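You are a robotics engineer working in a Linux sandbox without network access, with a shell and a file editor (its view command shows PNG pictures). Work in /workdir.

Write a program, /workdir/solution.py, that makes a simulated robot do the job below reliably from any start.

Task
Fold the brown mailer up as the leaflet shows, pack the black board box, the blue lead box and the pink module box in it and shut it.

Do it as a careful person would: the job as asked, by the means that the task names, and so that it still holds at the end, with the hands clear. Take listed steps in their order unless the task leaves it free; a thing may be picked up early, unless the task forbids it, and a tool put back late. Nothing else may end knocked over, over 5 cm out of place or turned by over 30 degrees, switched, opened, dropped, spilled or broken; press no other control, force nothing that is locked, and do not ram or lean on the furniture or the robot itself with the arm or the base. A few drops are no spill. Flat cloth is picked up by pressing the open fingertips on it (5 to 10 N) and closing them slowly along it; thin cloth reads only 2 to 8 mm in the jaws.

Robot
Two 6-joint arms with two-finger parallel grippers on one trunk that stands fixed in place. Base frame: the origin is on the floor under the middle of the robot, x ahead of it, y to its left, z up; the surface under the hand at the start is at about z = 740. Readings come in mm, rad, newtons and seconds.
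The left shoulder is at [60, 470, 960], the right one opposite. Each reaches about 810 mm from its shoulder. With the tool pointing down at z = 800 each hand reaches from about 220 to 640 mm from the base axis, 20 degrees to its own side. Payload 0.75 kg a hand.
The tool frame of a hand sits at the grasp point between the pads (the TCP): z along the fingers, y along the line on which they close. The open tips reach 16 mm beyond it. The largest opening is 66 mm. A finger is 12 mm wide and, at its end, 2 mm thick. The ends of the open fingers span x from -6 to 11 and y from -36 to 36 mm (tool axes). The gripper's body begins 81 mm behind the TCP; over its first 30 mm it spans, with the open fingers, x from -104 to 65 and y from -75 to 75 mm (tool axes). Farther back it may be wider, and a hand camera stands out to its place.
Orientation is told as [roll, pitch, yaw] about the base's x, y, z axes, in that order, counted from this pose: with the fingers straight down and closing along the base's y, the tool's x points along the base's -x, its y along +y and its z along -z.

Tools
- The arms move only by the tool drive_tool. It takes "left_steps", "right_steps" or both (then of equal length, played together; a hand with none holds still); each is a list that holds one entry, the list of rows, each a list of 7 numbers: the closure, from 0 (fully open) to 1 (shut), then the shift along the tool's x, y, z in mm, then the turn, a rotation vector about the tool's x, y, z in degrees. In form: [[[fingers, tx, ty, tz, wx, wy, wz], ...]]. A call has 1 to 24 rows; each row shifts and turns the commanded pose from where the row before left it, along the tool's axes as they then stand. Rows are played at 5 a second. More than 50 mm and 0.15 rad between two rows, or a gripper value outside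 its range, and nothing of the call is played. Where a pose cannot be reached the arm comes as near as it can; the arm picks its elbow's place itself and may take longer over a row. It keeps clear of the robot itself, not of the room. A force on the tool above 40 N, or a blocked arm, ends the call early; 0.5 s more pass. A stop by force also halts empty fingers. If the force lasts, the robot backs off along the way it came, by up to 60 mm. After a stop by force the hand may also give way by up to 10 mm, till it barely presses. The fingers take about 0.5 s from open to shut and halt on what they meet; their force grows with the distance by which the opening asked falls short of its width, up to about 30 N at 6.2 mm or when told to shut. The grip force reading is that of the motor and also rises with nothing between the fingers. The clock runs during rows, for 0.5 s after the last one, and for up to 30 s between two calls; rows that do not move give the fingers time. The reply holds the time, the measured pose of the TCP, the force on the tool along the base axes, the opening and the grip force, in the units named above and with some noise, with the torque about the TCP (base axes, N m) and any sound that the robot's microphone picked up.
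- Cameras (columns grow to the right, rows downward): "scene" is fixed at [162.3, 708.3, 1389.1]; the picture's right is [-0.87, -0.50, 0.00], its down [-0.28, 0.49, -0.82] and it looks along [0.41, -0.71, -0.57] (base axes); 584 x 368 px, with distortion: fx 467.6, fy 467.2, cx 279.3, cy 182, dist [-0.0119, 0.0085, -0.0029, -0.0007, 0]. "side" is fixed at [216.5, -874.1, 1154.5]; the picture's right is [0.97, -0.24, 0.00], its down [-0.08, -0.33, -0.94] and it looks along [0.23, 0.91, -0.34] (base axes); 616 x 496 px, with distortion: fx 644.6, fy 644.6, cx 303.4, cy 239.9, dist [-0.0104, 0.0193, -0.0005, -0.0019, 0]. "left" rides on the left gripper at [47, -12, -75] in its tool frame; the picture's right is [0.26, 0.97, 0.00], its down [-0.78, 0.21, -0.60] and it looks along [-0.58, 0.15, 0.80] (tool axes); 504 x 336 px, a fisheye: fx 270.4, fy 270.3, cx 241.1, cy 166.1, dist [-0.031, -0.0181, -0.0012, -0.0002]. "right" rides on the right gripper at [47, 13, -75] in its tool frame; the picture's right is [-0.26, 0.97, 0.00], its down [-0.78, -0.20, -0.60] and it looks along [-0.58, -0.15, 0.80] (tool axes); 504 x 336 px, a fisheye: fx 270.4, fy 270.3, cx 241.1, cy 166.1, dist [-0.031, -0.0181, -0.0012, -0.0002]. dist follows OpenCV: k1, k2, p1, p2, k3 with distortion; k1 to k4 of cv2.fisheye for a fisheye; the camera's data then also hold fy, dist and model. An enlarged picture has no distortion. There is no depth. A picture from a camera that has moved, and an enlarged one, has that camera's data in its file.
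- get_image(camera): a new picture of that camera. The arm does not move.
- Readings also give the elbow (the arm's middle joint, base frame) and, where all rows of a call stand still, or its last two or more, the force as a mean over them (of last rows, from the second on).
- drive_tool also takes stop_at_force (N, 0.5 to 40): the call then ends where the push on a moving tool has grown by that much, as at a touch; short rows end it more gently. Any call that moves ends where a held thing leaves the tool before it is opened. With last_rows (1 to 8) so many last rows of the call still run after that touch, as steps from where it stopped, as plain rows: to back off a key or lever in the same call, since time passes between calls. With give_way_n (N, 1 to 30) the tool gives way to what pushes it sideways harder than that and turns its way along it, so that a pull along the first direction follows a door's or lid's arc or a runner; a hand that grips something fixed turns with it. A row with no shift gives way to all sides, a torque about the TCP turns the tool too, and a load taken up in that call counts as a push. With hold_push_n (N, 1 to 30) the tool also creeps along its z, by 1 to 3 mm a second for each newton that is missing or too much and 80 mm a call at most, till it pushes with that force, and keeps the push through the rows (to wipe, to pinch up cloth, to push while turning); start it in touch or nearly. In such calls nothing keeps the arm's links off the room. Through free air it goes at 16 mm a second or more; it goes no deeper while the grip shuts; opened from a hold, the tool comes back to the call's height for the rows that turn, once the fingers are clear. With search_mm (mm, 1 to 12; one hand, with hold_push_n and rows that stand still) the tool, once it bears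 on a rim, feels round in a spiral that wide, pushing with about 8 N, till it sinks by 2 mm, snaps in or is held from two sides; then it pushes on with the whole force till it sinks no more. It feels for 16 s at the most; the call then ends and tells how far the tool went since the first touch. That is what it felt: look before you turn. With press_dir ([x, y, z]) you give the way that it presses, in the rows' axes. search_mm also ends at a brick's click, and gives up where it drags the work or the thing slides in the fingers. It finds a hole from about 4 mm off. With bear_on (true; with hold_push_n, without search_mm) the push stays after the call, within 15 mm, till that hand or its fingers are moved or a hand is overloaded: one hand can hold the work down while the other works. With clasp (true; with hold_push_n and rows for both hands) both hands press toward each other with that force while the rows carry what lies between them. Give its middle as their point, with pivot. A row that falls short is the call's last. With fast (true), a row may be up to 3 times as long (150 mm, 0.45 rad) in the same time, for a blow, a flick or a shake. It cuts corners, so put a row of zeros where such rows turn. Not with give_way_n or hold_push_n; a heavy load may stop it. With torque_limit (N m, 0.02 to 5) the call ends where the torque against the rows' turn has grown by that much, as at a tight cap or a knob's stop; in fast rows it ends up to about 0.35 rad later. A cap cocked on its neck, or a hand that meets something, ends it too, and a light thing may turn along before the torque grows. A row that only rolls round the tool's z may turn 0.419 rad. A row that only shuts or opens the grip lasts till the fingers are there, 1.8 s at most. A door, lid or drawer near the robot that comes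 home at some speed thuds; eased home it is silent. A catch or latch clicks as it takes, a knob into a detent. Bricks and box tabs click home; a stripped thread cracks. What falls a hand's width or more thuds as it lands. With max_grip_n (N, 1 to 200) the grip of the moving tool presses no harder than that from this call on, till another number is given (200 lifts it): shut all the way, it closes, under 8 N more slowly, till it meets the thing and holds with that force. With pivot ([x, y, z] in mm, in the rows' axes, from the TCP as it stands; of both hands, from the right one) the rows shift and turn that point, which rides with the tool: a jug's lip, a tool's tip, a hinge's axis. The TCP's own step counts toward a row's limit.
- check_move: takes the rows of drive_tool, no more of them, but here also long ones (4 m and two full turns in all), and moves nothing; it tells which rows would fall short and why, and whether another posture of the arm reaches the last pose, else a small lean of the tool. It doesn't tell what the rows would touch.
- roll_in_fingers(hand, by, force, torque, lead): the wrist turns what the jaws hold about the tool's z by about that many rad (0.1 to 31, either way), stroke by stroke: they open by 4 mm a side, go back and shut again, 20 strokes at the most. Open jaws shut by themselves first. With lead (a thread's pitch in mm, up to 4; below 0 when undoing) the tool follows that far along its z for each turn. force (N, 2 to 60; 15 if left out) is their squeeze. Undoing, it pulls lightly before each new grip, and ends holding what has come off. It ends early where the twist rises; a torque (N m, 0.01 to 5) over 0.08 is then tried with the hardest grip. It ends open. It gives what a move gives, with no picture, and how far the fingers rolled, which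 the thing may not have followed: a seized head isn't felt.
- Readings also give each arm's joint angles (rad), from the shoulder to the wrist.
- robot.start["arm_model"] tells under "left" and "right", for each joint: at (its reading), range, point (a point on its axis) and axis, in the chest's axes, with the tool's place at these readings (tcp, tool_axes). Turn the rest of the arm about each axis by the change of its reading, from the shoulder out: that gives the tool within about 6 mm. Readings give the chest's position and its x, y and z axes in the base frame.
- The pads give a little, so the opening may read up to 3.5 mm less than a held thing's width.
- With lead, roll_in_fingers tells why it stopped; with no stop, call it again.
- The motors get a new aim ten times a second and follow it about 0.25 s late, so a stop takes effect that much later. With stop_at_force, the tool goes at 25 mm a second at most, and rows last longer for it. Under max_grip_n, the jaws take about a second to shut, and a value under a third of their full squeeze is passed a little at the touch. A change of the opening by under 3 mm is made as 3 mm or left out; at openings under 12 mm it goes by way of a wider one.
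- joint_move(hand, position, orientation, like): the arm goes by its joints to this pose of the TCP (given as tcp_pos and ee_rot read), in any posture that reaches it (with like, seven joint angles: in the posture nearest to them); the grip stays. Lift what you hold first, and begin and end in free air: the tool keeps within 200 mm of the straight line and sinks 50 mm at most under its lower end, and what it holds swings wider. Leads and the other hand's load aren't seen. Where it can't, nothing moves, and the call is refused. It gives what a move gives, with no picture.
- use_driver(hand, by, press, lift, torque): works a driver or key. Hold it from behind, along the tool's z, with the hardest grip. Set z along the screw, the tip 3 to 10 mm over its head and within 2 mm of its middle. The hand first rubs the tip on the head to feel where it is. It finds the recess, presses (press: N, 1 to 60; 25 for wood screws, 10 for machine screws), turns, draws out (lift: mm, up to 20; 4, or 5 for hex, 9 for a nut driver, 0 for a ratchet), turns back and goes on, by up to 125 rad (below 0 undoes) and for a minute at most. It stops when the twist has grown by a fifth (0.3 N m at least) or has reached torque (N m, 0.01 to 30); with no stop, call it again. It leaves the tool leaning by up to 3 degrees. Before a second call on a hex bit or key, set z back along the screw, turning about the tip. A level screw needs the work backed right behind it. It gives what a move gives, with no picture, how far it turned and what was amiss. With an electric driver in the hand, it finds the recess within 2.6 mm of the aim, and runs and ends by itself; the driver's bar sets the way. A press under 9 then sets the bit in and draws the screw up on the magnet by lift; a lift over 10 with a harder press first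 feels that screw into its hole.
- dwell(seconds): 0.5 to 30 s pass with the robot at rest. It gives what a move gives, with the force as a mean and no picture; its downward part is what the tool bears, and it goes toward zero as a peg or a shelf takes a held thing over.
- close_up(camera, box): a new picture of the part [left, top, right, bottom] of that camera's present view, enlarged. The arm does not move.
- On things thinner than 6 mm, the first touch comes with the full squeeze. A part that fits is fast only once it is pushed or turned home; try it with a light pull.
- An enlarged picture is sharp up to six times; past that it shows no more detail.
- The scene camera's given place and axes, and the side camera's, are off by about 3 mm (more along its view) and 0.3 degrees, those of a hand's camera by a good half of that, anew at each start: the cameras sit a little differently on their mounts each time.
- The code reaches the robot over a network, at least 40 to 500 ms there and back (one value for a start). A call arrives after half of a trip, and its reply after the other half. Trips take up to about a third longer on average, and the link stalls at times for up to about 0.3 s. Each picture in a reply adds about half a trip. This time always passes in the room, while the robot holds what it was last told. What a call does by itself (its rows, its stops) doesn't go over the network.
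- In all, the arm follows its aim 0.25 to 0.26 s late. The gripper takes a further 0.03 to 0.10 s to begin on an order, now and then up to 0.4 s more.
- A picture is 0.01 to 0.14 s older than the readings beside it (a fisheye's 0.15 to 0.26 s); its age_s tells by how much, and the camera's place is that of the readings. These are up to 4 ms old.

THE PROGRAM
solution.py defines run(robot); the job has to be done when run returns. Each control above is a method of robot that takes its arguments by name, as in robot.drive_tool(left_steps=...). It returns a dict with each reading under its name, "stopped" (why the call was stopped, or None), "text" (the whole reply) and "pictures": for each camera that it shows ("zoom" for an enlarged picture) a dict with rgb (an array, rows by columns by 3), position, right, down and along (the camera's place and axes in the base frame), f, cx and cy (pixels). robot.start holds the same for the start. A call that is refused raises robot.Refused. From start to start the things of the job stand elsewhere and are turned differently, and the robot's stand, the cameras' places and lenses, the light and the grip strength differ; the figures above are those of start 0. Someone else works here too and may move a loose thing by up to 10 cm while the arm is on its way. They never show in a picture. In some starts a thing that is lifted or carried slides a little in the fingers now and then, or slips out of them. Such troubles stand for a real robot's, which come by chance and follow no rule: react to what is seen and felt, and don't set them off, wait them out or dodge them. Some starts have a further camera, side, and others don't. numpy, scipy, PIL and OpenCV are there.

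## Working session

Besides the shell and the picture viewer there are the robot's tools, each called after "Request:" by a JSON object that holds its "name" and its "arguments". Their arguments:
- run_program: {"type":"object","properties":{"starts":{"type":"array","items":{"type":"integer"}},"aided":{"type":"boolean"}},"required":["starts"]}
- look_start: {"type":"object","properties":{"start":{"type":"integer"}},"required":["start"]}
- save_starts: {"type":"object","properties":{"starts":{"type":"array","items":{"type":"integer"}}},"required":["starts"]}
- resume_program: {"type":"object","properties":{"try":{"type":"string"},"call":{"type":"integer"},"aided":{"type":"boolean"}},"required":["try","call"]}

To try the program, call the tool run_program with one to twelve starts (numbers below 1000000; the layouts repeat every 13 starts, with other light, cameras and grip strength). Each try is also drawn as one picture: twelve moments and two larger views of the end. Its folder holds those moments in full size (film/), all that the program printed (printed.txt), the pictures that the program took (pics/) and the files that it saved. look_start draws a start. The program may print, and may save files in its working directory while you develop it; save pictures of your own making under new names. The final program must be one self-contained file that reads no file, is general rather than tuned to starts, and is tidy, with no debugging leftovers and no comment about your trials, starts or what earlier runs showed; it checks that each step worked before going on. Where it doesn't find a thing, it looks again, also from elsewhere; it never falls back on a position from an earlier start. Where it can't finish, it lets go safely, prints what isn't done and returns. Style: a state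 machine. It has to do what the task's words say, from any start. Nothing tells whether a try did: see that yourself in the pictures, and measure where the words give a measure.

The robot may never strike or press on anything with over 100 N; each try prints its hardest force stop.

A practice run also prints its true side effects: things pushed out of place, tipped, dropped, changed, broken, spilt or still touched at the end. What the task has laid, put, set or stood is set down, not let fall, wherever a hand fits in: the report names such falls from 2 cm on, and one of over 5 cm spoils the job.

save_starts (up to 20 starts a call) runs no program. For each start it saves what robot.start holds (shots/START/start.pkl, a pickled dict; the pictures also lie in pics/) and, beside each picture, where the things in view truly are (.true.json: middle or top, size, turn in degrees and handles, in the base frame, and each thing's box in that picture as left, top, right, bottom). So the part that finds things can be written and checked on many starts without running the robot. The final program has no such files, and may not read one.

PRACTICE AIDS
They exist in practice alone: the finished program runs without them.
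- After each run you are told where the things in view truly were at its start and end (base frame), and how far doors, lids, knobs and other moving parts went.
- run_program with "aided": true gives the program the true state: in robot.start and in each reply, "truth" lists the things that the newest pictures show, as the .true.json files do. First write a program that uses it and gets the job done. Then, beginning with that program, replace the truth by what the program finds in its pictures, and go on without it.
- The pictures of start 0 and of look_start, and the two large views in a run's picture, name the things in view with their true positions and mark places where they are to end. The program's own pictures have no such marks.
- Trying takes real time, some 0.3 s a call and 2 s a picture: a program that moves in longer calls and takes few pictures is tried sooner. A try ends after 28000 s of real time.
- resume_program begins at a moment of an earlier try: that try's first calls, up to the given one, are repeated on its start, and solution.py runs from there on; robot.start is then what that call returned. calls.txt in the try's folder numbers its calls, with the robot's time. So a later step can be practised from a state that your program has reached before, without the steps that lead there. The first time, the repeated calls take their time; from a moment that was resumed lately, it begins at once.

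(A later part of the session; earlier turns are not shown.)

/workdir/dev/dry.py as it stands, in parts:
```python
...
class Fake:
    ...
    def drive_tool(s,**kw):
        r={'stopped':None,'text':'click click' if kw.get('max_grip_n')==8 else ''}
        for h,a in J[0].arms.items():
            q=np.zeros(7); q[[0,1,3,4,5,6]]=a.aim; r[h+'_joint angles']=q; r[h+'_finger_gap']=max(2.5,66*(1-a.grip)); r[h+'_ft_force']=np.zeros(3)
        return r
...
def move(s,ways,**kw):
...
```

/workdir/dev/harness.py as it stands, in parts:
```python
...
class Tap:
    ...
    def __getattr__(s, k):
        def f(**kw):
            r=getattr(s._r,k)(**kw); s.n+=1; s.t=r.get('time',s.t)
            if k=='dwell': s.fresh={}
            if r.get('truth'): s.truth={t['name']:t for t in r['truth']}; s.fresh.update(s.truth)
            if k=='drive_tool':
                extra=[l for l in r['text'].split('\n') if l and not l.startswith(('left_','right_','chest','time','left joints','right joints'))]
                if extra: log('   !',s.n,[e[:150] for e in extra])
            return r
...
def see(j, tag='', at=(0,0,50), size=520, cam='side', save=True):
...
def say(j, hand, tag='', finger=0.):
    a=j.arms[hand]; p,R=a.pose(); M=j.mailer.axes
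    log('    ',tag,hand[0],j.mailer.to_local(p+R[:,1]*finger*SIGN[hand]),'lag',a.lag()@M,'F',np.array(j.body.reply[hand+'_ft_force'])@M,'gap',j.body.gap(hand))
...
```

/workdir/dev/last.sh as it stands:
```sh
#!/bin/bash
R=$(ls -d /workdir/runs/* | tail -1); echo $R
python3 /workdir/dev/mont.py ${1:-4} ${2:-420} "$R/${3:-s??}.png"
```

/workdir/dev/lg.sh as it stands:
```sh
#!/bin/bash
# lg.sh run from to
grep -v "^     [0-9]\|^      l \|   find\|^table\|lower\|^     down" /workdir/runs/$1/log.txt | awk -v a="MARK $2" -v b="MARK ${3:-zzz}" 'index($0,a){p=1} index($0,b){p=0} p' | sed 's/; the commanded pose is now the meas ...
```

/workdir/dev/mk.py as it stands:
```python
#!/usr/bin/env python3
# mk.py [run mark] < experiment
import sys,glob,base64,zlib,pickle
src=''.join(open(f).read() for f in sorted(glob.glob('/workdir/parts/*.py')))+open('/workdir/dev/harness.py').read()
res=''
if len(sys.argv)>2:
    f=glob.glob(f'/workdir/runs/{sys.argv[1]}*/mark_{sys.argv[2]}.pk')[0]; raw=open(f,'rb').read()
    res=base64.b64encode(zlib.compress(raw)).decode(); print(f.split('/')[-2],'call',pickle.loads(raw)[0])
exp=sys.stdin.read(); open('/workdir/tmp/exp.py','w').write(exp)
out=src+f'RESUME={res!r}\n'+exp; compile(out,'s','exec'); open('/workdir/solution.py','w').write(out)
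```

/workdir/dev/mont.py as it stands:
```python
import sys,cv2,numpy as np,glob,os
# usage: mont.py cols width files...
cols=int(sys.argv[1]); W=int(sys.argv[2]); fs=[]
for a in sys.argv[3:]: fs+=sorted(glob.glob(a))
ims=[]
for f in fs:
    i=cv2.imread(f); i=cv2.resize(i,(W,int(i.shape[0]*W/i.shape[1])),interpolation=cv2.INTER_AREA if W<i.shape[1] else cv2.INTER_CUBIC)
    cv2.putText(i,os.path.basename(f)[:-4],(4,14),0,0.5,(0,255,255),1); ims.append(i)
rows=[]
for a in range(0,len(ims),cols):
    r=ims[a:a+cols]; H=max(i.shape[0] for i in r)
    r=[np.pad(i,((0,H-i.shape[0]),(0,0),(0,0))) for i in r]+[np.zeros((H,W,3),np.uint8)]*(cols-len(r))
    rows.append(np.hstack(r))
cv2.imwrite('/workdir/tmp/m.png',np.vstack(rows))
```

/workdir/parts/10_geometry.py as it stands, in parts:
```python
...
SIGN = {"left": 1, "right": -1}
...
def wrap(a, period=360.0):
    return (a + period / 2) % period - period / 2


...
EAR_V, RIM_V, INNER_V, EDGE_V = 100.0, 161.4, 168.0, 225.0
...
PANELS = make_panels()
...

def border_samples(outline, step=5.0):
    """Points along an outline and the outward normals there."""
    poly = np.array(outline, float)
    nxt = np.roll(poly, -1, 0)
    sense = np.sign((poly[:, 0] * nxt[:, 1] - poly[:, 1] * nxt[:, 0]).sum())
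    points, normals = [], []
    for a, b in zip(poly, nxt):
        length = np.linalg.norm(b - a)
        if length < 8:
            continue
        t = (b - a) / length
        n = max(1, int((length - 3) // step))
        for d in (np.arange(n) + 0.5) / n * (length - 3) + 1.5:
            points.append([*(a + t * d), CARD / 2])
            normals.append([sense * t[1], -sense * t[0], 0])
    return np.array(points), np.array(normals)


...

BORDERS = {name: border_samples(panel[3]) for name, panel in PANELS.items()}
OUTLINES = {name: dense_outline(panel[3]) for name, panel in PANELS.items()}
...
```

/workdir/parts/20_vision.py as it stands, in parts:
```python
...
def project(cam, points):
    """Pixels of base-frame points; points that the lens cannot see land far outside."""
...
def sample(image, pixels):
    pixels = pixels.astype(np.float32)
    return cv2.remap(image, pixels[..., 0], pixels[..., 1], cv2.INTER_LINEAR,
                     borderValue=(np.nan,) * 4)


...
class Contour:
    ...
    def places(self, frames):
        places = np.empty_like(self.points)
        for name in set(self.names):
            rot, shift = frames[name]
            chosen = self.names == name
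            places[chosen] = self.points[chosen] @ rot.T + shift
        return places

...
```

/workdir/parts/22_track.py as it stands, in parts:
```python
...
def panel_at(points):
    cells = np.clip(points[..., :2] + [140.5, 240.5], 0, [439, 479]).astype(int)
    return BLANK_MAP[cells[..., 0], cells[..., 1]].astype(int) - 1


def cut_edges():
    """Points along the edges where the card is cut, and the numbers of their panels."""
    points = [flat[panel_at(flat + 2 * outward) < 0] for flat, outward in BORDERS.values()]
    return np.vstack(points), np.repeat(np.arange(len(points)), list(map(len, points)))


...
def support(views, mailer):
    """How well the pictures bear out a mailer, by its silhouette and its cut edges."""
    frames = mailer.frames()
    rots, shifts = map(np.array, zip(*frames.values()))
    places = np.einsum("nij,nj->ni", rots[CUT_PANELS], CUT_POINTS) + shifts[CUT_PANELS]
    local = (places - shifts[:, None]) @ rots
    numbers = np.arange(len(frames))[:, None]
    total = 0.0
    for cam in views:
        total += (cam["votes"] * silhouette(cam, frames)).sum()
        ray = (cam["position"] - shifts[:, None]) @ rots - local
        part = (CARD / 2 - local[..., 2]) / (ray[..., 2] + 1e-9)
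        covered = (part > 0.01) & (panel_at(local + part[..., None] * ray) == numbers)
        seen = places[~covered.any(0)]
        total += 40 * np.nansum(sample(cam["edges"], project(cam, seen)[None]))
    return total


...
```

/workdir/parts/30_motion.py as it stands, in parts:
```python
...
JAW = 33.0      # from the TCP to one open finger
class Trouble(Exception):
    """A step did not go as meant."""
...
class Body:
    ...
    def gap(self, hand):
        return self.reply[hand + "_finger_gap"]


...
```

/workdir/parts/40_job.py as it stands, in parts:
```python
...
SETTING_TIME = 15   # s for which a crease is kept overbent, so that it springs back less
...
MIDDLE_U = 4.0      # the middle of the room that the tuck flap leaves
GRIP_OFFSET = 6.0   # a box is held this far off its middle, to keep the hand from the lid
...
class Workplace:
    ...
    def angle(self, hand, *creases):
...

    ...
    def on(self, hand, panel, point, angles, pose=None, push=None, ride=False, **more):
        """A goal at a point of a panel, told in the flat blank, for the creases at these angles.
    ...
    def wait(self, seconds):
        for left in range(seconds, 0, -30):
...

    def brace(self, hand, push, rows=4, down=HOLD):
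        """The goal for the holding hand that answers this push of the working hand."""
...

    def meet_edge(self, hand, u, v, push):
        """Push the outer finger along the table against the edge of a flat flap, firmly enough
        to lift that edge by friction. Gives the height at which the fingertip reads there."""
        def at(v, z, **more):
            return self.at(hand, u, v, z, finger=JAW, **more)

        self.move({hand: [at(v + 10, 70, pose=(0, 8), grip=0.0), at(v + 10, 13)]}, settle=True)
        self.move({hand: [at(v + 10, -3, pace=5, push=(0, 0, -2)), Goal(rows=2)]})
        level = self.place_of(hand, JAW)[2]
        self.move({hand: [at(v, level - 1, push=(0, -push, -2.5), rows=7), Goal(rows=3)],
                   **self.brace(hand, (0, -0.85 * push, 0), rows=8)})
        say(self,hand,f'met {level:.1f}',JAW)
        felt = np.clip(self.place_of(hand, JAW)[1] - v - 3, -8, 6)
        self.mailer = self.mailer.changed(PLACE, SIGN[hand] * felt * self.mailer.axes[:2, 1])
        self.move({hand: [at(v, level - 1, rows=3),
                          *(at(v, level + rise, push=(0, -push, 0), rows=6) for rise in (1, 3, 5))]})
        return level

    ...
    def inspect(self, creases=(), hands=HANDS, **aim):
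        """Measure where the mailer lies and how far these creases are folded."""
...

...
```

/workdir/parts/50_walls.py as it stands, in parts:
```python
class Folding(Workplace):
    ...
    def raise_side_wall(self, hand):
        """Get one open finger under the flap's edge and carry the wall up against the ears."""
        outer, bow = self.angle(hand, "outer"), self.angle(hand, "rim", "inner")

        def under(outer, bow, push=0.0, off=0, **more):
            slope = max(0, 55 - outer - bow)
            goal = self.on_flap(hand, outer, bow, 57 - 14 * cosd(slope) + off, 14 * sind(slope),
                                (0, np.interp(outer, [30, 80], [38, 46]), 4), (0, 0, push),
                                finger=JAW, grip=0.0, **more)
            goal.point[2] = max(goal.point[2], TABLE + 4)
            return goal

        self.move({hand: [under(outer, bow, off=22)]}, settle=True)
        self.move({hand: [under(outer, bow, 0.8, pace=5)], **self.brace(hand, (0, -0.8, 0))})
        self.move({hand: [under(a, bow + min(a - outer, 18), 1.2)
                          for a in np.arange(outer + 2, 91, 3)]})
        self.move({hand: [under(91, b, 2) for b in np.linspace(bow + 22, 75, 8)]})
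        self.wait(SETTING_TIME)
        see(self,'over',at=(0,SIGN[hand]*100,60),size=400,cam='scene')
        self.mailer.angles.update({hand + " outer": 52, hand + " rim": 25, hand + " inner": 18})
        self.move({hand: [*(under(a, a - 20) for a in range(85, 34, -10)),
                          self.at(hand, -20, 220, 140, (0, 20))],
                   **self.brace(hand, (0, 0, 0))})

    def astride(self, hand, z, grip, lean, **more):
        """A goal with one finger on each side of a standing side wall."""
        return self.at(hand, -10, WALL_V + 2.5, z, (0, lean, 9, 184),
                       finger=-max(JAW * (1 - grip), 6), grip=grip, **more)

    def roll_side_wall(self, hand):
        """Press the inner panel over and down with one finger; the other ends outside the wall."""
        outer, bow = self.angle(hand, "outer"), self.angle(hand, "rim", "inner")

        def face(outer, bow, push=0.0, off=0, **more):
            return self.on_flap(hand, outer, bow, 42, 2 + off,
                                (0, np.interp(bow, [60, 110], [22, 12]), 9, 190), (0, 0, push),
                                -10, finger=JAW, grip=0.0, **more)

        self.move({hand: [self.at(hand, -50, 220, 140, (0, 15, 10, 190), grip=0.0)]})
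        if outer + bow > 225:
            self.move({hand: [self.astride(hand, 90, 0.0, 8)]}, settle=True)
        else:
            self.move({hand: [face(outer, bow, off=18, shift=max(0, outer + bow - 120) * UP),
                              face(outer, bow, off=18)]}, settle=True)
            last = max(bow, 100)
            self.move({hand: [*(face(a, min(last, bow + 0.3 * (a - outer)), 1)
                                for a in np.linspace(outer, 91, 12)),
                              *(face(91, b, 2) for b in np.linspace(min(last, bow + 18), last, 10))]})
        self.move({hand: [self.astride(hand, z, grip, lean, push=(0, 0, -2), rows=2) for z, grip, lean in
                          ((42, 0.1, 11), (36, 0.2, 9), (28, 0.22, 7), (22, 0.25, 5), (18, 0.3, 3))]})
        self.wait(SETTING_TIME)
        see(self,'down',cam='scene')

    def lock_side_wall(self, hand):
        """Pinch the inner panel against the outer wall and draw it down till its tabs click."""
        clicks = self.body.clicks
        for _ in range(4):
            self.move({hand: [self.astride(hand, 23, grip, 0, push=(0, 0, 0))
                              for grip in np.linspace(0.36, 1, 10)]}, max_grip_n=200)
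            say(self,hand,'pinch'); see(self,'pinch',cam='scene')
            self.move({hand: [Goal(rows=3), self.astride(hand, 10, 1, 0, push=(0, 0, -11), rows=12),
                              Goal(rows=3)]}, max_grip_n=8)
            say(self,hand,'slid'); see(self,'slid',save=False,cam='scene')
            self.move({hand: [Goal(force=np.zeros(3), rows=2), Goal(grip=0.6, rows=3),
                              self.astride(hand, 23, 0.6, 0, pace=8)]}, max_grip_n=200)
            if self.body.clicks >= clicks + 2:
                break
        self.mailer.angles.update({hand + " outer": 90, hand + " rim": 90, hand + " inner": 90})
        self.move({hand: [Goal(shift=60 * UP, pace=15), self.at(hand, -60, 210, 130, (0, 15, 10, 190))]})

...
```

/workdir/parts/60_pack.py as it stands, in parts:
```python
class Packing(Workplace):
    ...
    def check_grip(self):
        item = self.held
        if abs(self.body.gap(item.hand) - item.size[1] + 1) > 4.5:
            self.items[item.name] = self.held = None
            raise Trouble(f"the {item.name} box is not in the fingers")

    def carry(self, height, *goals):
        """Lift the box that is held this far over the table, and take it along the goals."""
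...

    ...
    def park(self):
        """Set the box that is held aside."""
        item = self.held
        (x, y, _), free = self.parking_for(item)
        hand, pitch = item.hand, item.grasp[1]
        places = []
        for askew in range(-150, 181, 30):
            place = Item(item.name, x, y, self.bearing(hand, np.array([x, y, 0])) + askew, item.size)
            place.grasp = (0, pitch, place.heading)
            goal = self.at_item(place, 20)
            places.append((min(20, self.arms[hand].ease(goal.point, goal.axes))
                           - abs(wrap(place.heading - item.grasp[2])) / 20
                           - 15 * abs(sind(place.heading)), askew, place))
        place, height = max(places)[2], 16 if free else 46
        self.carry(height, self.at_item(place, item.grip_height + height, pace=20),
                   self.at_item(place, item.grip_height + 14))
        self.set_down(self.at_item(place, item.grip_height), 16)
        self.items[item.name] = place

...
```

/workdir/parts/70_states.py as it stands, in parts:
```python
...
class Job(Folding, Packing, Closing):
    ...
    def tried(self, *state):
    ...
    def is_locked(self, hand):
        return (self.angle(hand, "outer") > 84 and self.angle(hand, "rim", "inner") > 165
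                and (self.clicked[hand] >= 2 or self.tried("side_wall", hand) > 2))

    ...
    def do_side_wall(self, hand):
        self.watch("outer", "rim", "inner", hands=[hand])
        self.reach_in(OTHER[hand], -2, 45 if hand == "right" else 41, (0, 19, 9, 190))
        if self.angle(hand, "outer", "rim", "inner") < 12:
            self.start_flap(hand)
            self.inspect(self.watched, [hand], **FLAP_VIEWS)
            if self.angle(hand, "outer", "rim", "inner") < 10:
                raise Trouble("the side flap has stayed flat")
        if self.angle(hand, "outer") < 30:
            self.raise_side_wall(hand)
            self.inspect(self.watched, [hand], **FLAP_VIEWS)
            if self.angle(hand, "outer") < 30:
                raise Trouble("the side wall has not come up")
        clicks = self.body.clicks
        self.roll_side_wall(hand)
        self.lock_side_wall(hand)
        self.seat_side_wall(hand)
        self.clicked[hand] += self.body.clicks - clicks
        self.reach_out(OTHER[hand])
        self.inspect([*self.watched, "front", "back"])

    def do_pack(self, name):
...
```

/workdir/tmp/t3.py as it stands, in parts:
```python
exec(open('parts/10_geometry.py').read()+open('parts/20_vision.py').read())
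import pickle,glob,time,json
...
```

```bash
cd /workdir; python3 - <<'E'
import sys; sys.path.insert(0,'dev'); from ed import *
W='parts/50_walls.py'
sub(W,'''        self.move({hand: [under(a, bow + min(a - outer, 18), 1.2)''','    def astride','''        self.move({hand: [under(a, bow + min(a - outer, 12), 1.2)
                          for a in np.arange(outer + 2, 91, 3)]})
        see(self,'up',at=(0,SIGN[hand]*100,60),size=300)
        self.bend_rim(hand, bow + 6)

    def bend_rim(self, hand, inner):
        """Push just above the two upper creases, where the lever favours the lower one; that
        one has to be creased well, or the inner panel will not hang low enough to lock."""
        def face(rim, push, reach=12, outer=90, **more):
            return self.on(hand, "inner", (0, INNER_V + reach, 0),
                           {"outer": outer, "rim": rim, "inner": inner}, (0, 46, 4), (0, 0, push),
                           finger=JAW, grip=0.0, **more)

        self.move({hand: [face(0, 0.8, pace=5)]})
        say(self,hand,'near',JAW); see(self,'near',at=(0,SIGN[hand]*100,60),size=300)
        self.move({hand: [face(5, 5, rows=5), *(face(rim, 6) for rim in range(10, 76, 5))],
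                   **self.brace(hand, (0, -4, 0), 5)})
        say(self,hand,'bent',JAW); see(self,'bent',at=(0,SIGN[hand]*100,60),size=300)
        self.wait(SETTING_TIME)
        self.mailer.angles.update({hand + " outer": 52, hand + " rim": 48, hand + " inner": 18})
        self.move({hand: [face(55, 0, rows=4), *(face(45, 0, 20, outer) for outer in range(85, 34, -10)),
                          self.at(hand, -20, 220, 140, (0, 20))],
                   **self.brace(hand, (0, 0, 0))})

''')
rep(W,('''    def astride(self, hand, z, grip, lean, **more):''','''    def astride(self, hand, z, grip, lean, off=0, **more):'''),('WALL_V + 2.5, z,','WALL_V + 2.5 + off, z,'),
('''[self.astride(hand, 90, 0.0, 8)]''','''[self.astride(hand, z, 0.0, 8, off=14) for z in (90, 45)]'''),
('''            say(self,hand,'pinch'); see(self,'pinch',cam='scene')
''','''            say(self,hand,'pinch'); see(self,'pinch',cam='scene',save=False)
            if not 5 < self.body.gap(hand) < 14:
                raise Trouble("the side wall does not fold flat")
'''),("see(self,'down',cam='scene')","see(self,'down',cam='scene',save=False)"))
rep('parts/40_job.py',('v - 3, -8, 6)','v - 3, -8, 1)'))
rep('parts/60_pack.py',('if abs(self.body.gap(item.hand) - item.size[1] + 1) > 4.5:','if not -5 < self.body.gap(item.hand) - item.size[1] < 8:'),
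('''        hand, pitch = item.hand, item.grasp[1]

        def at(z, **more):
            return self.at(hand, MIDDLE_U - GRIP_OFFSET, SIGN[hand] * v, z + item.grip_height,
                           (0, 0, pitch, 180), **more)

        self.carry(80, self.at(hand, -30, 190, 80 + item.grip_height, (0, 0, pitch, 180)),
''','''        hand, (_, pitch, heading) = item.hand, item.grasp
        pose = (SIGN[hand] * wrap(heading - item.heading, 180), 0, pitch, 180)

        def at(z, **more):
            return self.at(hand, MIDDLE_U - GRIP_OFFSET, SIGN[hand] * v, z + item.grip_height, pose, **more)

        self.carry(80, self.at(hand, -30, 190, 80 + item.grip_height, pose),
'''))
rep('parts/70_states.py',('''        return (self.angle(hand, "outer") > 84 and self.angle(hand, "rim", "inner") > 165
                and (self.clicked[hand] >= 2 or self.tried("side_wall", hand) > 2))''','''        """An outer wall that is not locked springs open."""
        return self.angle(hand, "outer") > 84 and self.clicked[hand] + self.tried("side_wall", hand) > 2'''),
('''        self.inspect([*self.watched, "front", "back"])
''','''        self.inspect([hand + " outer", "front", "back"] if self.clicked[hand] >= 2 else self.watched)
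'''))
rep('parts/22_track.py',('''        seen = places[~covered.any(0)]
        total += 40 * np.nansum(sample(cam["edges"], project(cam, seen)[None]))
''','''        pixels = project(cam, places[~covered.any(0)])
        once = np.unique(pixels // 4 @ [1, 9999], return_index=True)[1]
        total += 30 * np.nansum(sample(cam["edges"], pixels[None, once]))
'''))
rep('parts/10_geometry.py',('def border_samples(outline, step=5.0)','def border_samples(outline, step)'),('border_samples(panel[3])','border_samples(panel[3], 5.0)'))
rep('parts/22_track.py',('''    points = [flat[panel_at(flat + 2 * outward) < 0] for flat, outward in BORDERS.values()]''','''    borders = [border_samples(panel[3], 2.5) for panel in PANELS.values()]
    points = [flat[panel_at(flat + 2 * outward) < 0] for flat, outward in borders]'''))
rep('dev/harness.py',("'left joints','right joints')","'left joints','right joints','stops so far')"))
E
echo "SEE=True; UNTIL='pack'" | python3 dev/mk.py 059_start7 side_wall_left1;  python3 dev/dry.py -b 2>&1 | grep -v jump | cut -c1-200 | head
```

```text
059_start7 call 524
raise_side_wall:1335>bend_rim:1347 lBODY-LW[16-18/19 2]
raise_side_wall:1335>bend_rim:1352 lBODY-LW[0-1/15 3]
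do_side_wall:1866>roll_side_wall:1377 hands 31
do_side_wall:1866>roll_side_wall:1380 hands 20 lBODY-LI[8-9/10 2]
do_side_wall:1867>lock_side_wall:1389 hands 16
trouble: the side wall does not fold flat
DRY FAIL Trouble('the side wall does not fold flat') [('run', 2020), ('work', 1720), ('oops', 2001), ('work', 1716), ('do_side_wall', 1867), ('lock_side_wall', 1393)]
```

```bash
cd /workdir; python3 - <<'E'
import sys; sys.path.insert(0,'dev'); from ed import *
rep('parts/50_walls.py',('''"inner": inner}, (0, 46, 4)''','''"inner": inner}, (0, 46, 8)'''))
rep('dev/dry.py',('max(2.5,66*(1-a.grip))','max(6,66*(1-a.grip))'))
E
echo "SEE=True; UNTIL='pack'" | python3 dev/mk.py 059_start7 side_wall_left1;  python3 dev/dry.py -b 2>&1 | grep -v jump | cut -c1-200 | head -3
```

```text
059_start7 call 524
do_side_wall:1866>roll_side_wall:1377 hands 31
do_side_wall:1866>roll_side_wall:1380 hands 20 lBODY-LI[8-9/10 2]
do_side_wall:1867>lock_side_wall:1389 hands 16
```

Request:
{"name": "resume_program", "arguments": {"try": "059_start7", "call": 524, "aided": true}}

```text
start 7: the program ran to its end; ended at 1295 s after 76 calls; force stops 0; side effects: none; picture: runs/060_start7/film.png
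truly, at the start (base frame, mm): brown mailer middle [344.0, -89.0, 741.0], turned -66.0 degrees; black board box middle [668.0, -170.0, 749.0], turned -155.0 degrees; brown mailer inside top [347.0, -87.0, 743.0], turned -66.0 degrees; blue lead box middle [407.0, 272.0, 750.0], turned -6.0 degrees; pink module box middle [327.0, -406.0, 757.0], turned 159.0 degrees; brown mailer right inner wall middle [424.0, -268.0, 741.0], turned to 0.0 degrees (shut 90.0, open 0.0); brown mailer right wall top middle [411.0, -239.0, 741.0], turned to 0.0 degrees (shut 90.0, open 0.0); brown mailer right outer wall middle [398.0, -210.0, 741.0], turned to -0.0 degrees (shut 90.0, open 0.0); brown mailer left back ear middle [370.0, 60.0, 741.0], turned to 0.0 degrees (shut 90.0, open 0.0); brown mailer left wall top middle [276.0, 62.0, 741.0], turned to 0.0 degrees (shut 90.0, open 0.0); brown mailer left outer wall middle [290.0, 32.0, 741.0], turned to -0.0 degrees (shut 90.0, open 0.0); brown mailer left inner wall middle [263.0, 91.0, 741.0], turned to 0.0 degrees (shut 90.0, open 0.0); brown mailer right back ear middle [471.0, -168.0, 741.0], turned to 0.0 degrees (shut 90.0, open 0.0); brown mailer right front ear middle [318.0, -237.0, 741.0], turned to -0.0 degrees (shut 90.0, open 0.0); brown mailer left lid wing middle [453.0, 84.0, 741.0], turned to 0.0 degrees (shut 90.0, open 0.0); brown mailer left front ear middle [216.0, -9.0, 741.0], turned to -0.0 degrees (shut 90.0, open 0.0)
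truly, at the end (base frame, mm): brown mailer middle [404.0, -16.0, 741.0], turned -90.0 degrees; black board box middle [552.0, -413.0, 749.0], turned -6.0 degrees; brown mailer inside top [408.0, -16.0, 743.0], turned -90.0 degrees; blue lead box middle [440.0, 331.0, 750.0], turned 10.0 degrees; pink module box middle [327.0, -406.0, 757.0], turned 159.0 degrees; brown mailer right lid wing middle [463.0, -129.0, 855.0], turned to -4.0 degrees (shut 90.0, open 0.0); brown mailer right wall top middle [404.0, -116.0, 799.0], turned to 93.4 degrees (shut 90.0, open 0.0); brown mailer left lid wing middle [462.0, 97.0, 855.0], turned to -0.3 degrees (shut 90.0, open 0.0); brown mailer left wall top middle [404.0, 85.0, 799.0], turned to 92.7 degrees (shut 90.0, open 0.0); brown mailer tuck flap middle [462.0, -16.0, 935.0], turned to 0.1 degrees (shut 90.0, open 0.0); brown mailer right front ear middle [372.0, -116.0, 769.0], turned to 89.5 degrees (shut 90.0, open 0.0); brown mailer left front ear middle [373.0, 85.0, 769.0], turned to 89.5 degrees (shut 90.0, open 0.0); brown mailer right outer wall middle [404.0, -119.0, 771.0], turned to 89.5 degrees (shut 90.0, open 0.0); brown mailer right inner wall middle [404.0, -112.0, 771.0], turned to 85.9 degrees (shut 90.0, open 0.0); brown mailer left outer wall middle [404.0, 88.0, 771.0], turned to 89.5 degrees (shut 90.0, open 0.0); brown mailer left inner wall middle [404.0, 81.0, 771.0], turned to 86.6 degrees (shut 90.0, open 0.0)
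truly, parts that move: brown mailer right inner wall turns from 90 (shut) to 0 (open) degrees: 0 at the start, 0 to 108.3 on the way, 85.9 at the end; brown mailer right wall top turns from 90 (shut) to 0 (open) degrees: 0 at the start, -0.1 to 97.8 on the way, 93.4 at the end; brown mailer right outer wall turns from 90 (shut) to 0 (open) degrees: -0 at the start, -0.1 to 90.4 on the way, 89.5 at the end; brown mailer left back ear turns from 90 (shut) to 0 (open) degrees: 0 at the start, -68.6 to 152 on the way, 89.5 at the end; brown mailer left wall top turns from 90 (shut) to 0 (open) degrees: 0 at the start, -0.9 to 97.5 on the way, 92.7 at the end; brown mailer left outer wall turns from 90 (shut) to 0 (open) degrees: -0 at the start, -1.3 to 90.4 on the way, 89.5 at the end; brown mailer left inner wall turns from 90 (shut) to 0 (open) degrees: 0 at the start, 0 to 110.2 on the way, 86.6 at the end; brown mailer right back ear turns from 90 (shut) to 0 (open) degrees: 0 at the start, -68.6 to 149.9 on the way, 89.5 at the end
 .. pack_black1
```

```bash
cd /workdir; cut -c1-190 runs/060_start7/log.txt | sed 's/back=.*LI/LI/; s/RBE.*//'; dev/last.sh 3 480
```

```text
MARK side_wall_left1 524 t=0
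     met -0.1 l [ -2.8 226.   -0.5] lag [-1.7  1.   0.6] F [-5.3 15.6 10.6] gap 65.9
LOOK 547 406 -22 0.1 err 4.8 -4.5 -0.9 LO=1(0) LR=-12(-1) LI=31(19) | RR=94
  T 0 up (402.0, -17.0, 741.0, 1.0, 0) LI=35 LO=90 LR=7 
     near l [ 1.5 92.3 80.8] lag [ 1.5 -7.   3.2] F [ 1.  -0.7  4. ] gap 65.8
  T 1 near (402.0, -17.0, 741.0, 1.0, 0) LI=36 LO=90 LR=8 
     bent l [ 0.2 82.5 58.2] lag [-0.6 -2.7 -3.1] F [-2.7  0.2  7.4] gap 65.3
  T 2 bent (402.0, -17.0, 741.0, 1.0, 0) LI=38 LO=89 LR=77 
LOOK 566 406 -21 -0.1 err 3.9 -4.4 -1.1 LO=43(90) LR=34(47) LI=37(24) | RR=94
  T  down (402.0, -17.0, 741.0, 0.0, 0) LI=40 LO=90 LR=98 
     pinch l [ -3.8 100.1  25.2] lag [5.8 0.4 2.2] F [ 0.7  0.9 -0.7] gap 8.8
  T  pinch (402.0, -18.0, 741.0, 0.0, 0) LI=110 LO=90 LR=70 
   ! 579 ['heard: click, click']
     slid l [-7.2 99.9  6.5] lag [ 2.3  0.2 -3.6] F [ 1.9 -1.1  9.9] gap 9.9
  T  slid (402.0, -18.0, 741.0, 0.0, 0) LI=98 LO=90 LR=82 
     seat l [-4.3 85.4 64.2] lag [ 0.7 -0.6  3.2] F [-4.6  3.8 18.9] gap 0.0
LOOK 600 409 -20 -0.8 err 4.7 -3.9 -0.8 LO=90(90) front=90(89) LI=87 RR=93
MARK pack_black1 600 t=1294
real 131.12918853759766
/workdir/runs/060_start7
```

View /workdir/tmp/m.png

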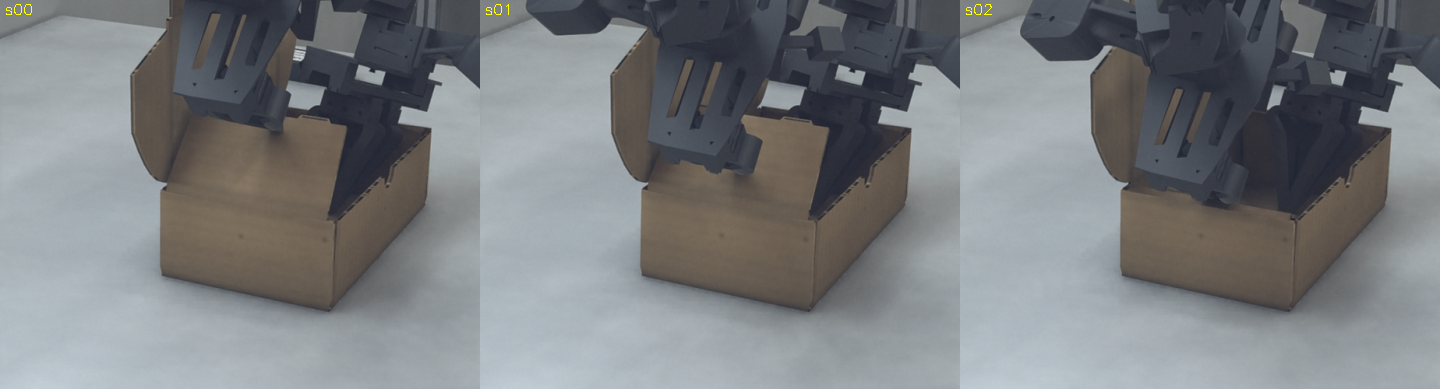

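```bash
cd /workdir; echo "" | python3 dev/mk.py
```

```text
(no output)
```

Request:
{"name": "run_program", "arguments": {"starts": [12,1,4], "aided": true}}

```text
start 12: the program ran to its end; ended at 352 s after 234 calls; force stops 0; side effects: none; picture: runs/061_start12/film.png
truly, at the start (base frame, mm): brown mailer middle [429.0, -142.0, 741.0], turned -4.0 degrees; black board box middle [290.0, -478.0, 749.0], turned -31.0 degrees; brown mailer inside top [429.0, -138.0, 743.0], turned -4.0 degrees; blue lead box middle [525.0, 289.0, 750.0], turned 37.0 degrees; pink module box middle [280.0, -291.0, 757.0], turned 112.0 degrees; brown mailer left lid wing middle [327.0, 35.0, 741.0], turned to 0.0 degrees (shut 90.0, open 0.0); brown mailer lid middle [440.0, 27.0, 741.0], turned to -0.0 degrees (shut 90.0, open 0.0); brown mailer tuck flap middle [445.0, 107.0, 741.0], turned to -0.0 degrees (shut 90.0, open 0.0); brown mailer left back ear middle [310.0, -50.0, 741.0], turned to 0.0 degrees (shut 90.0, open 0.0); brown mailer back wall middle [435.0, -56.0, 741.0], turned to -0.0 degrees (shut 90.0, open 0.0); brown mailer left front ear middle [299.0, -218.0, 741.0], turned to -0.0 degrees (shut 90.0, open 0.0); brown mailer left outer wall middle [297.0, -134.0, 741.0], turned to -0.0 degrees (shut 90.0, open 0.0); brown mailer right lid wing middle [553.0, 21.0, 741.0], turned to 0.0 degrees (shut 90.0, open 0.0); brown mailer left wall top middle [265.0, -132.0, 741.0], turned to 0.0 degrees (shut 90.0, open 0.0); brown mailer front wall middle [424.0, -227.0, 741.0], turned to 0.0 degrees (shut 90.0, open 0.0); brown mailer left inner wall middle [233.0, -130.0, 741.0], turned to 0.0 degrees (shut 90.0, open 0.0)
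truly, at the end (base frame, mm): brown mailer middle [310.0, -22.0, 742.0], turned -83.0 degrees; black board box middle [290.0, -478.0, 749.0], turned -31.0 degrees; brown mailer inside top [314.0, -22.0, 743.0], turned -83.0 degrees; blue lead box middle [471.0, 341.0, 750.0], turned 13.0 degrees; pink module box middle [406.0, -420.0, 757.0], turned -172.0 degrees; brown mailer right front ear middle [241.0, -156.0, 742.0], turned to 0.0 degrees (shut 90.0, open 0.0); brown mailer left front ear middle [212.0, 92.0, 742.0], turned to 0.0 degrees (shut 90.0, open 0.0); brown mailer left wall top middle [291.0, 141.0, 742.0], turned to -0.1 degrees (shut 90.0, open 0.0); brown mailer left inner wall middle [287.0, 173.0, 742.0], turned to 0.1 degrees (shut 90.0, open 0.0); brown mailer left outer wall middle [294.0, 109.0, 742.0], turned to 0.0 degrees (shut 90.0, open 0.0); brown mailer right outer wall middle [326.0, -154.0, 742.0], turned to 0.0 degrees (shut 90.0, open 0.0); brown mailer right wall top middle [329.0, -186.0, 742.0], turned to -0.1 degrees (shut 90.0, open 0.0); brown mailer right inner wall middle [333.0, -218.0, 741.0], turned to 0.1 degrees (shut 90.0, open 0.0); brown mailer front wall middle [225.0, -32.0, 742.0], turned to 0.1 degrees (shut 90.0, open 0.0); brown mailer left back ear middle [379.0, 111.0, 742.0], turned to 0.0 degrees (shut 90.0, open 0.0); brown mailer right back ear middle [408.0, -136.0, 742.0], turned to 0.0 degrees (shut 90.0, open 0.0)
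truly, parts that move: brown mailer left lid wing turns from 90 (shut) to 0 (open) degrees: 0 at the start, 0 to 0.1 on the way, 0.1 at the end; brown mailer lid turns from 90 (shut) to 0 (open) degrees: -0 at the start, -0 to -0 on the way, -0 at the end; brown mailer tuck flap turns from 90 (shut) to 0 (open) degrees: -0 at the start, -0.1 to -0 on the way, 0 at the end; brown mailer left back ear turns from 90 (shut) to 0 (open) degrees: 0 at the start, 0 to 0 on the way, 0 at the end; brown mailer back wall turns from 90 (shut) to 0 (open) degrees: -0 at the start, -0 to -0 on the way, -0 at the end; brown mailer left front ear turns from 90 (shut) to 0 (open) degrees: -0 at the start, -0 to -0 on the way, 0 at the end; brown mailer left outer wall turns from 90 (shut) to 0 (open) degrees: -0 at the start, -0 to -0 on the way, 0 at the end; brown mailer right lid wing turns from 90 (shut) to 0 (open) degrees: 0 at the start, 0 to 0.1 on the way, 0 at the end
Not done: the step centre (330, -20) failed. The mailer is not shut and these boxes are not packed: black, blue, pink.
 .. centre_33011

start 1: the program ran to its end; ended at 1689 s after 762 calls; force stops 0; side effects: none; picture: runs/061_start1/film.png
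truly, at the start (base frame, mm): brown mailer middle [353.0, -75.0, 741.0], turned -102.0 degrees; black board box middle [588.0, -415.0, 749.0], turned -79.0 degrees; brown mailer inside top [357.0, -76.0, 743.0], turned -102.0 degrees; blue lead box middle [612.0, 226.0, 750.0], turned 164.0 degrees; pink module box middle [500.0, -314.0, 757.0], turned -111.0 degrees; brown mailer left outer wall middle [381.0, 55.0, 741.0], turned to -0.0 degrees (shut 90.0, open 0.0); brown mailer left front ear middle [297.0, 65.0, 741.0], turned to -0.0 degrees (shut 90.0, open 0.0); brown mailer left wall top middle [387.0, 86.0, 741.0], turned to 0.0 degrees (shut 90.0, open 0.0); brown mailer left inner wall middle [394.0, 117.0, 741.0], turned to 0.0 degrees (shut 90.0, open 0.0); brown mailer right inner wall middle [312.0, -267.0, 741.0], turned to 0.0 degrees (shut 90.0, open 0.0); brown mailer left back ear middle [461.0, 30.0, 741.0], turned to 0.0 degrees (shut 90.0, open 0.0); brown mailer front wall middle [270.0, -57.0, 741.0], turned to 0.0 degrees (shut 90.0, open 0.0); brown mailer right wall top middle [319.0, -236.0, 741.0], turned to 0.0 degrees (shut 90.0, open 0.0); brown mailer right back ear middle [409.0, -215.0, 741.0], turned to 0.0 degrees (shut 90.0, open 0.0); brown mailer back wall middle [437.0, -93.0, 741.0], turned to -0.0 degrees (shut 90.0, open 0.0); brown mailer right outer wall middle [325.0, -205.0, 741.0], turned to -0.0 degrees (shut 90.0, open 0.0)
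truly, at the end (base frame, mm): brown mailer middle [415.0, -15.0, 741.0], turned -87.0 degrees; black board box middle [426.0, -68.0, 752.0], turned -175.0 degrees; brown mailer inside top [419.0, -15.0, 743.0], turned -87.0 degrees; blue lead box middle [419.0, 32.0, 753.0], turned -179.0 degrees; pink module box middle [420.0, -14.0, 760.0], turned -178.0 degrees; brown mailer left wall top middle [409.0, 85.0, 799.0], turned to 93.8 degrees (shut 90.0, open 0.0); brown mailer right wall top middle [420.0, -115.0, 799.0], turned to 92.3 degrees (shut 90.0, open 0.0); brown mailer right front ear middle [389.0, -117.0, 769.0], turned to 89.5 degrees (shut 90.0, open 0.0); brown mailer left front ear middle [377.0, 83.0, 769.0], turned to 89.8 degrees (shut 90.0, open 0.0); brown mailer left lid wing middle [410.0, 77.0, 776.0], turned to 90.9 degrees (shut 90.0, open 0.0); brown mailer right lid wing middle [421.0, -106.0, 776.0], turned to 90.9 degrees (shut 90.0, open 0.0); brown mailer left outer wall middle [409.0, 88.0, 771.0], turned to 89.6 degrees (shut 90.0, open 0.0); brown mailer right outer wall middle [421.0, -118.0, 771.0], turned to 89.5 degrees (shut 90.0, open 0.0); brown mailer left inner wall middle [409.0, 81.0, 771.0], turned to 85.5 degrees (shut 90.0, open 0.0); brown mailer right inner wall middle [420.0, -111.0, 771.0], turned to 87.0 degrees (shut 90.0, open 0.0); brown mailer lid middle [415.0, -15.0, 797.0], turned to 91.5 degrees (shut 90.0, open 0.0)
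truly, parts that move: brown mailer left outer wall turns from 90 (shut) to 0 (open) degrees: -0 at the start, -0.8 to 90.4 on the way, 89.6 at the end; brown mailer left front ear turns from 90 (shut) to 0 (open) degrees: -0 at the start, -70 to 158.7 on the way, 89.8 at the end; brown mailer left wall top turns from 90 (shut) to 0 (open) degrees: 0 at the start, -0.8 to 99 on the way, 93.8 at the end; brown mailer left inner wall turns from 90 (shut) to 0 (open) degrees: 0 at the start, 0 to 107.4 on the way, 85.5 at the end; brown mailer right inner wall turns from 90 (shut) to 0 (open) degrees: 0 at the start, 0 to 109.6 on the way, 87 at the end; brown mailer left back ear turns from 90 (shut) to 0 (open) degrees: 0 at the start, -74.1 to 150.3 on the way, 89.5 at the end; brown mailer front wall turns from 90 (shut) to 0 (open) degrees: 0 at the start, -0.3 to 159.9 on the way, 89.4 at the end; brown mailer right wall top turns from 90 (shut) to 0 (open) degrees: 0 at the start, -0.2 to 98.3 on the way, 92.3 at the end
ALL DONE
 .. lid1

start 4: the program ran to its end; ended at 1847 s after 871 calls; force stops 0; side effects: none; picture: runs/061_start4/film.png
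truly, at the start (base frame, mm): brown mailer middle [398.0, -119.0, 741.0], turned -111.0 degrees; black board box middle [574.0, -363.0, 749.0], turned -156.0 degrees; brown mailer inside top [401.0, -120.0, 743.0], turned -111.0 degrees; blue lead box middle [557.0, 314.0, 750.0], turned -136.0 degrees; pink module box middle [446.0, -351.0, 757.0], turned 108.0 degrees; brown mailer left front ear middle [363.0, 28.0, 741.0], turned to -0.0 degrees (shut 90.0, open 0.0); brown mailer right inner wall middle [328.0, -303.0, 741.0], turned to 0.0 degrees (shut 90.0, open 0.0); brown mailer right wall top middle [339.0, -273.0, 741.0], turned to 0.0 degrees (shut 90.0, open 0.0); brown mailer right back ear middle [432.0, -265.0, 741.0], turned to 0.0 degrees (shut 90.0, open 0.0); brown mailer right outer wall middle [351.0, -243.0, 741.0], turned to -0.0 degrees (shut 90.0, open 0.0); brown mailer left wall top middle [456.0, 35.0, 741.0], turned to 0.0 degrees (shut 90.0, open 0.0); brown mailer left outer wall middle [445.0, 5.0, 741.0], turned to -0.0 degrees (shut 90.0, open 0.0); brown mailer left inner wall middle [467.0, 65.0, 741.0], turned to 0.0 degrees (shut 90.0, open 0.0); brown mailer right lid wing middle [517.0, -285.0, 741.0], turned to 0.0 degrees (shut 90.0, open 0.0); brown mailer front wall middle [318.0, -89.0, 741.0], turned to 0.0 degrees (shut 90.0, open 0.0); brown mailer right front ear middle [275.0, -206.0, 741.0], turned to -0.0 degrees (shut 90.0, open 0.0)
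truly, at the end (base frame, mm): brown mailer middle [409.0, -16.0, 741.0], turned -87.0 degrees; black board box middle [418.0, -73.0, 752.0], turned 6.0 degrees; brown mailer inside top [413.0, -16.0, 743.0], turned -87.0 degrees; blue lead box middle [413.0, 39.0, 753.0], turned -179.0 degrees; pink module box middle [409.0, -17.0, 760.0], turned -176.0 degrees; brown mailer left wall top middle [403.0, 84.0, 799.0], turned to 93.4 degrees (shut 90.0, open 0.0); brown mailer right wall top middle [415.0, -116.0, 799.0], turned to 92.2 degrees (shut 90.0, open 0.0); brown mailer left front ear middle [371.0, 82.0, 769.0], turned to 89.8 degrees (shut 90.0, open 0.0); brown mailer right front ear middle [383.0, -118.0, 769.0], turned to 89.5 degrees (shut 90.0, open 0.0); brown mailer left lid wing middle [404.0, 76.0, 776.0], turned to 90.3 degrees (shut 90.0, open 0.0); brown mailer left outer wall middle [403.0, 87.0, 771.0], turned to 89.5 degrees (shut 90.0, open 0.0); brown mailer left inner wall middle [403.0, 80.0, 771.0], turned to 85.9 degrees (shut 90.0, open 0.0); brown mailer right lid wing middle [415.0, -108.0, 776.0], turned to 89.5 degrees (shut 90.0, open 0.0); brown mailer right outer wall middle [415.0, -119.0, 771.0], turned to 89.5 degrees (shut 90.0, open 0.0); brown mailer right inner wall middle [415.0, -112.0, 771.0], turned to 87.1 degrees (shut 90.0, open 0.0); brown mailer lid middle [410.0, -16.0, 797.0], turned to 91.5 degrees (shut 90.0, open 0.0)
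truly, parts that move: brown mailer left front ear turns from 90 (shut) to 0 (open) degrees: -0 at the start, -48.6 to 158.8 on the way, 89.8 at the end; brown mailer right inner wall turns from 90 (shut) to 0 (open) degrees: 0 at the start, -0.1 to 109.4 on the way, 87.1 at the end; brown mailer right wall top turns from 90 (shut) to 0 (open) degrees: 0 at the start, -0.2 to 98.6 on the way, 92.2 at the end; brown mailer right back ear turns from 90 (shut) to 0 (open) degrees: 0 at the start, -74 to 148.5 on the way, 89.5 at the end; brown mailer right outer wall turns from 90 (shut) to 0 (open) degrees: -0 at the start, -0.1 to 90.5 on the way, 89.5 at the end; brown mailer left wall top turns from 90 (shut) to 0 (open) degrees: 0 at the start, -0.7 to 98.9 on the way, 93.4 at the end; brown mailer left outer wall turns from 90 (shut) to 0 (open) degrees: -0 at the start, -0.1 to 90.4 on the way, 89.5 at the end; brown mailer left inner wall turns from 90 (shut) to 0 (open) degrees: 0 at the start, 0 to 110.9 on the way, 85.9 at the end
trouble: something is in the way of the hand
trouble: something is in the way of the hand
ALL DONE
pack_pink2 recover2 pack_pink3 wing_left2 .. lid1
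```

```bash
cd /workdir; dev/lg.sh 061_start12 centre_3301 | grep LOOK | head -7; echo; dev/lg.sh 061_start4 front_wall1 | grep -v "pinch\|slid\|hover\|met \|seat\|near\|bent\|MARK\|click"; grep "lower" runs/061_start4/log.txt | tail -12 | cut -c1-100; grep -A1 "^inbox" runs/061_start[14]/log.txt | cut -d/ -f3- | cut -c1-100
```

```text
LOOK 105 351 -54 59.2 err -4.1 1.4 0.2 |
LOOK 119 334 -33 25.1 err -4.6 0.6 0.1 |
LOOK 133 301 -24 12.1 err -4.9 0.8 0.1 |
LOOK 146 303 -23 7.9 err -5.0 1.3 -0.1 |
LOOK 160 305 -20 7.9 err -5.2 0.9 -0.1 |
LOOK 173 306 -21 7.5 err -4.3 1.2 0.5 |
LOOK 187 306 -21 7.4 err -5.1 0.4 0.4 |

     top r [-23.3  29.7  21.5] lag [-7.8 -3.2 -3.3] F [-5.1 -8.9 22.2] gap 39.6
LOOK 287 405 -19 4.7 err 2.4 -1.1 -0.3 front=91(92) back=92(92) LFE=-25(-25) RFE=-24(-25) |
LOOK 301 401 -20 1.5 err 2.5 -1.5 -0.5 |
LOOK 334 401 -20 1.5 err 3.1 -1.8 -0.5 front=87(87) back=91(91) RFE=93(90) RBE=90(89) |
LOOK 370 403 -18 1.5 err 3.1 -1.7 -0.5 front=87(87) back=89(89) LFE=97(95) LBE=90(89) |
LOOK 393 403 -17 1.7 err 2.9 -1.0 -0.3 RO=1(0) RR=-4(-0) RI=18(14) |
LOOK 410 403 -17 1.8 err 2.1 -1.1 -0.2 RO=50(90) RR=64(58) RI=10(16) |
LOOK 439 404 -19 1.9 err 3.1 -1.4 -0.1 RO=90(90) front=88(88) back=89(89) | RFE=90 RI=87
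LOOK 462 404 -19 1.8 err 2.4 -1.1 -0.2 LO=-2(0) LR=24(-0) LI=-5(17) | RFE=90 RI=87
LOOK 479 404 -19 1.6 err 2.2 -1.3 -0.4 LO=48(90) LR=58(53) LI=13(21) | RFE=90 RI=87
LOOK 506 405 -19 1.4 err 3.0 -0.9 -0.6 LO=90(90) front=90(89) back=89(89) | LFE=90 LI=87 RFE=90 RI=87
     picked r [ 124.3 -416.2    4.3] lag [-0.   0.7 -0.7] F [0.9 0.8 0.3] gap 49.2
inbox black ('true', [408.0, -63.0, 752.0], 4.0, 0)
LOOK 568 404 -21 2.4 err 2.4 -1.1 -0.6 | LFE=90 LI=87 RFE=90 RI=87
  items black [  3.7 -43.3  12. ] 1 t0
     picked l [ 78.8 342.3   5.8] lag [ 0.2 -3.1  0.8] F [ 1.6 -0.9  0.7] gap 44.8
inbox blue ('true', [404.0, 21.0, 753.0], -178.0, 0)
LOOK 635 405 -22 2.4 err 3.1 -1.1 -0.6 | LFE=90 LI=87 RFE=90 RI=87
  items black [  4.2 -53.3  12. ] 2 t0 blue [ 5.4 44.8 13. ] -2 t0
     picked r [  13.7 -414.6   17.1] lag [ 1.7 -0.  -0.9] F [ 0.9 -0.1  0.5] gap 41.4
LOOK 691 406 -20 2.5 err 2.1 -1.2 -0.5 | LFE=90 LI=87 RFE=90 RI=87
  items black [  4.2 -54.3  12. ] 2 t0 blue [ 4.4 44.8 13. ] -2 t0
LOOK 720 406 -20 2.5 err 2.2 -1.1 -0.5 | LFE=90 LI=87 RFE=90 RI=87
  items black [  4.2 -53.3  12. ] 2 t0 blue [ 5.4 44.8 13. ] -2 t0
inbox pink ('true', [406.0, -20.0, 760.0], -177.0, 0)
LOOK 754 407 -20 2.4 err 2.8 -1.0 -0.6 | LFE=90 LI=87 RFE=90 RI=87
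  items black [  5.  -57.3  12. ] 3 t0 blue [ 6.9 54.7 13. ] -3 t0 pink [ 1.9 -1.1 20. ] 0 t0
LOOK 777 407 -21 2.5 err 2.4 -2.2 -0.5 lid=-2(-2) RW=90(90) | LFE=90 LI=87 RFE=90 RI=87
  items black [  5.  -57.3  12. ] 3 t0 blue [ 6.8 53.7 13. ] -3 t0 pink [-0.1 -2.  20. ] 0 t0
LOOK 801 408 -19 3.2 err 2.0 -1.3 0.2 lid=11(8) LW=32(33) | LFE=90 LI=87 RFE=90 RI=87
  items black [  5.  -57.3  12. ] 3 t0 blue [ 6.9 54.7 13. ] -2 t0 pink [ 0.  0. 20.] 1 t0
LOOK 825 410 -17 3.0 err 2.4 -1.9 0.0 lid=5(5) LW=93(90) | LFE=90 LI=87 RFE=90 RI=87
  items black [  5.  -57.3  12. ] 3 t0 blue [ 6.9 54.7 13. ] -2 t0 pink [-0.1 -1.  20. ] 1 t0
     tuck r [ 24.3 -38.3 167.4] lag [-0.1  1.7 -0.2] F [-3.4 -2.1  4.7] gap 1.9
LOOK 850 411 -18 3.3 err 2.9 -2.5 0.3 lid=5(5) tuck=54(55) | LFE=90 LI=85 LR=95
  items black [  6.  -58.4  12. ] 3 t0 blue [ 6.9 54.7 13. ] -2 t0 pink [-0.1 -2.  20. ] 1 t0
      r [ -0.7 -10.7 167.6] lag [-2.3 -0.5 -5.6] F [2.9 2.3 4.1] gap 41.1
      r [-21.3 -10.1 138.4] lag [-3.7  0.2 -8. ] F [-2.4 -1.5  6.5] gap 41.4
      r [-33.3  -9.  109.2] lag [ -8.7   1.4 -10.1] F [-4.  -1.4  6.9] gap 41.4
      r [-42.3  -9.2  82.4] lag [-6.2  0.9 -8.7] F [0.1 3.9 1.5] gap 41.4
      r [-44.   -9.4  59.2] lag [-1.5  0.6 -1.2] F [-5.6 -2.3 12.4] gap 40.7
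      r [-59.2 -11.4  75.4] lag [ 0.3 -1.3 -7.3] F [-0.4 -1.3  2.8] gap 57.4
      r [-63.5 -13.4  65.3] lag [ 1.6 -3.2  1.2] F [-6.  -7.4 18. ] gap 59.2
LOOK 871 411 -17 3.3 err 2.3 -1.3 0.3 lid=94(92) tuck=84(88) | LFE=90 LI=86 LR=93 RFE=90
  items black [  6.  -57.4  12. ] 3 t0 blue [ 6.9 54.7 13. ] -2 t0 pink [-0.1 -1.  20. ] 1 t0
real 1026.2261967658997
     lower r [   8.1 -414.1   12.1] lag [-3.9  0.5 -5.9] F [-2.2 -1.2  1.9] gap 65.9
     lower r [-3.1  0.7 63.8] lag [-1.1 -0.8 -6.2] F [0.6 0.3 0.5] gap 41.4
     lower r [-0.7 -1.8 41.2] lag [ 1.3 -3.3 -6.8] F [0.4 1.1 0.5] gap 41.4
     lower r [ 0.   3.3 39. ] lag [2.  1.8 6. ] F [-2.1 -5.2 13.2] gap 41.4
TROUBLE something is in the way of the hand ['do_pack', 'put', 'lower']
     lower r [-2.5 -1.2 62.4] lag [-0.5 -2.7 -7.6] F [0.4 0.5 1.3] gap 41.4
     lower r [-3.1 -2.1 39.8] lag [-1.1 -3.6 -8.2] F [-0.7 -0.9  0.3] gap 41.4
     lower r [-0.1  1.8 38. ] lag [1.9 0.3 5. ] F [-4.6 -4.2 12.6] gap 41.4
TROUBLE something is in the way of the hand ['do_pack', 'put', 'lower']
     lower r [-1.3 -1.6 61.7] lag [ 0.7 -3.1 -8.3] F [0.6 1.2 1.2] gap 41.4
     lower r [-2.4 -1.  41.8] lag [-0.4 -2.5 -6.2] F [ 0.7 -0.   0.3] gap 41.4
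     lower r [-5.2 -4.4 21.3] lag [ -3.2  -5.9 -11.7] F [-2.9 -3.1  0.8] gap 41.4
log.txt:inbox black ('true', [415.0, -60.0, 752.0], -178.0, 0)
log.txt-   find black 5.9 (array([221.4, -35.5, 749.5]), 90, 19.0)
--
log.txt:inbox blue ('true', [411.0, 23.0, 753.0], -177.0, 0)
log.txt-   find blue inf None
--
log.txt:inbox pink ('true', [415.0, -15.0, 760.0], -179.0, 0)
log.txt-   find pink 7.8 (array([413.4, -14.5, 757. ]), 1, 34.0)
--
log.txt:inbox black ('true', [408.0, -63.0, 752.0], 4.0, 0)
log.txt-   find black 6.2 (array([219.4, -38.9, 749.5]), 89, 19.0)
--
log.txt:inbox blue ('true', [404.0, 21.0, 753.0], -178.0, 0)
log.txt-   find blue inf None
--
log.txt:inbox pink ('true', [406.0, -20.0, 760.0], -177.0, 0)
log.txt-   find pink 25.2 (array([382.1,  -4.1, 757. ]), 10, 34.0)
```

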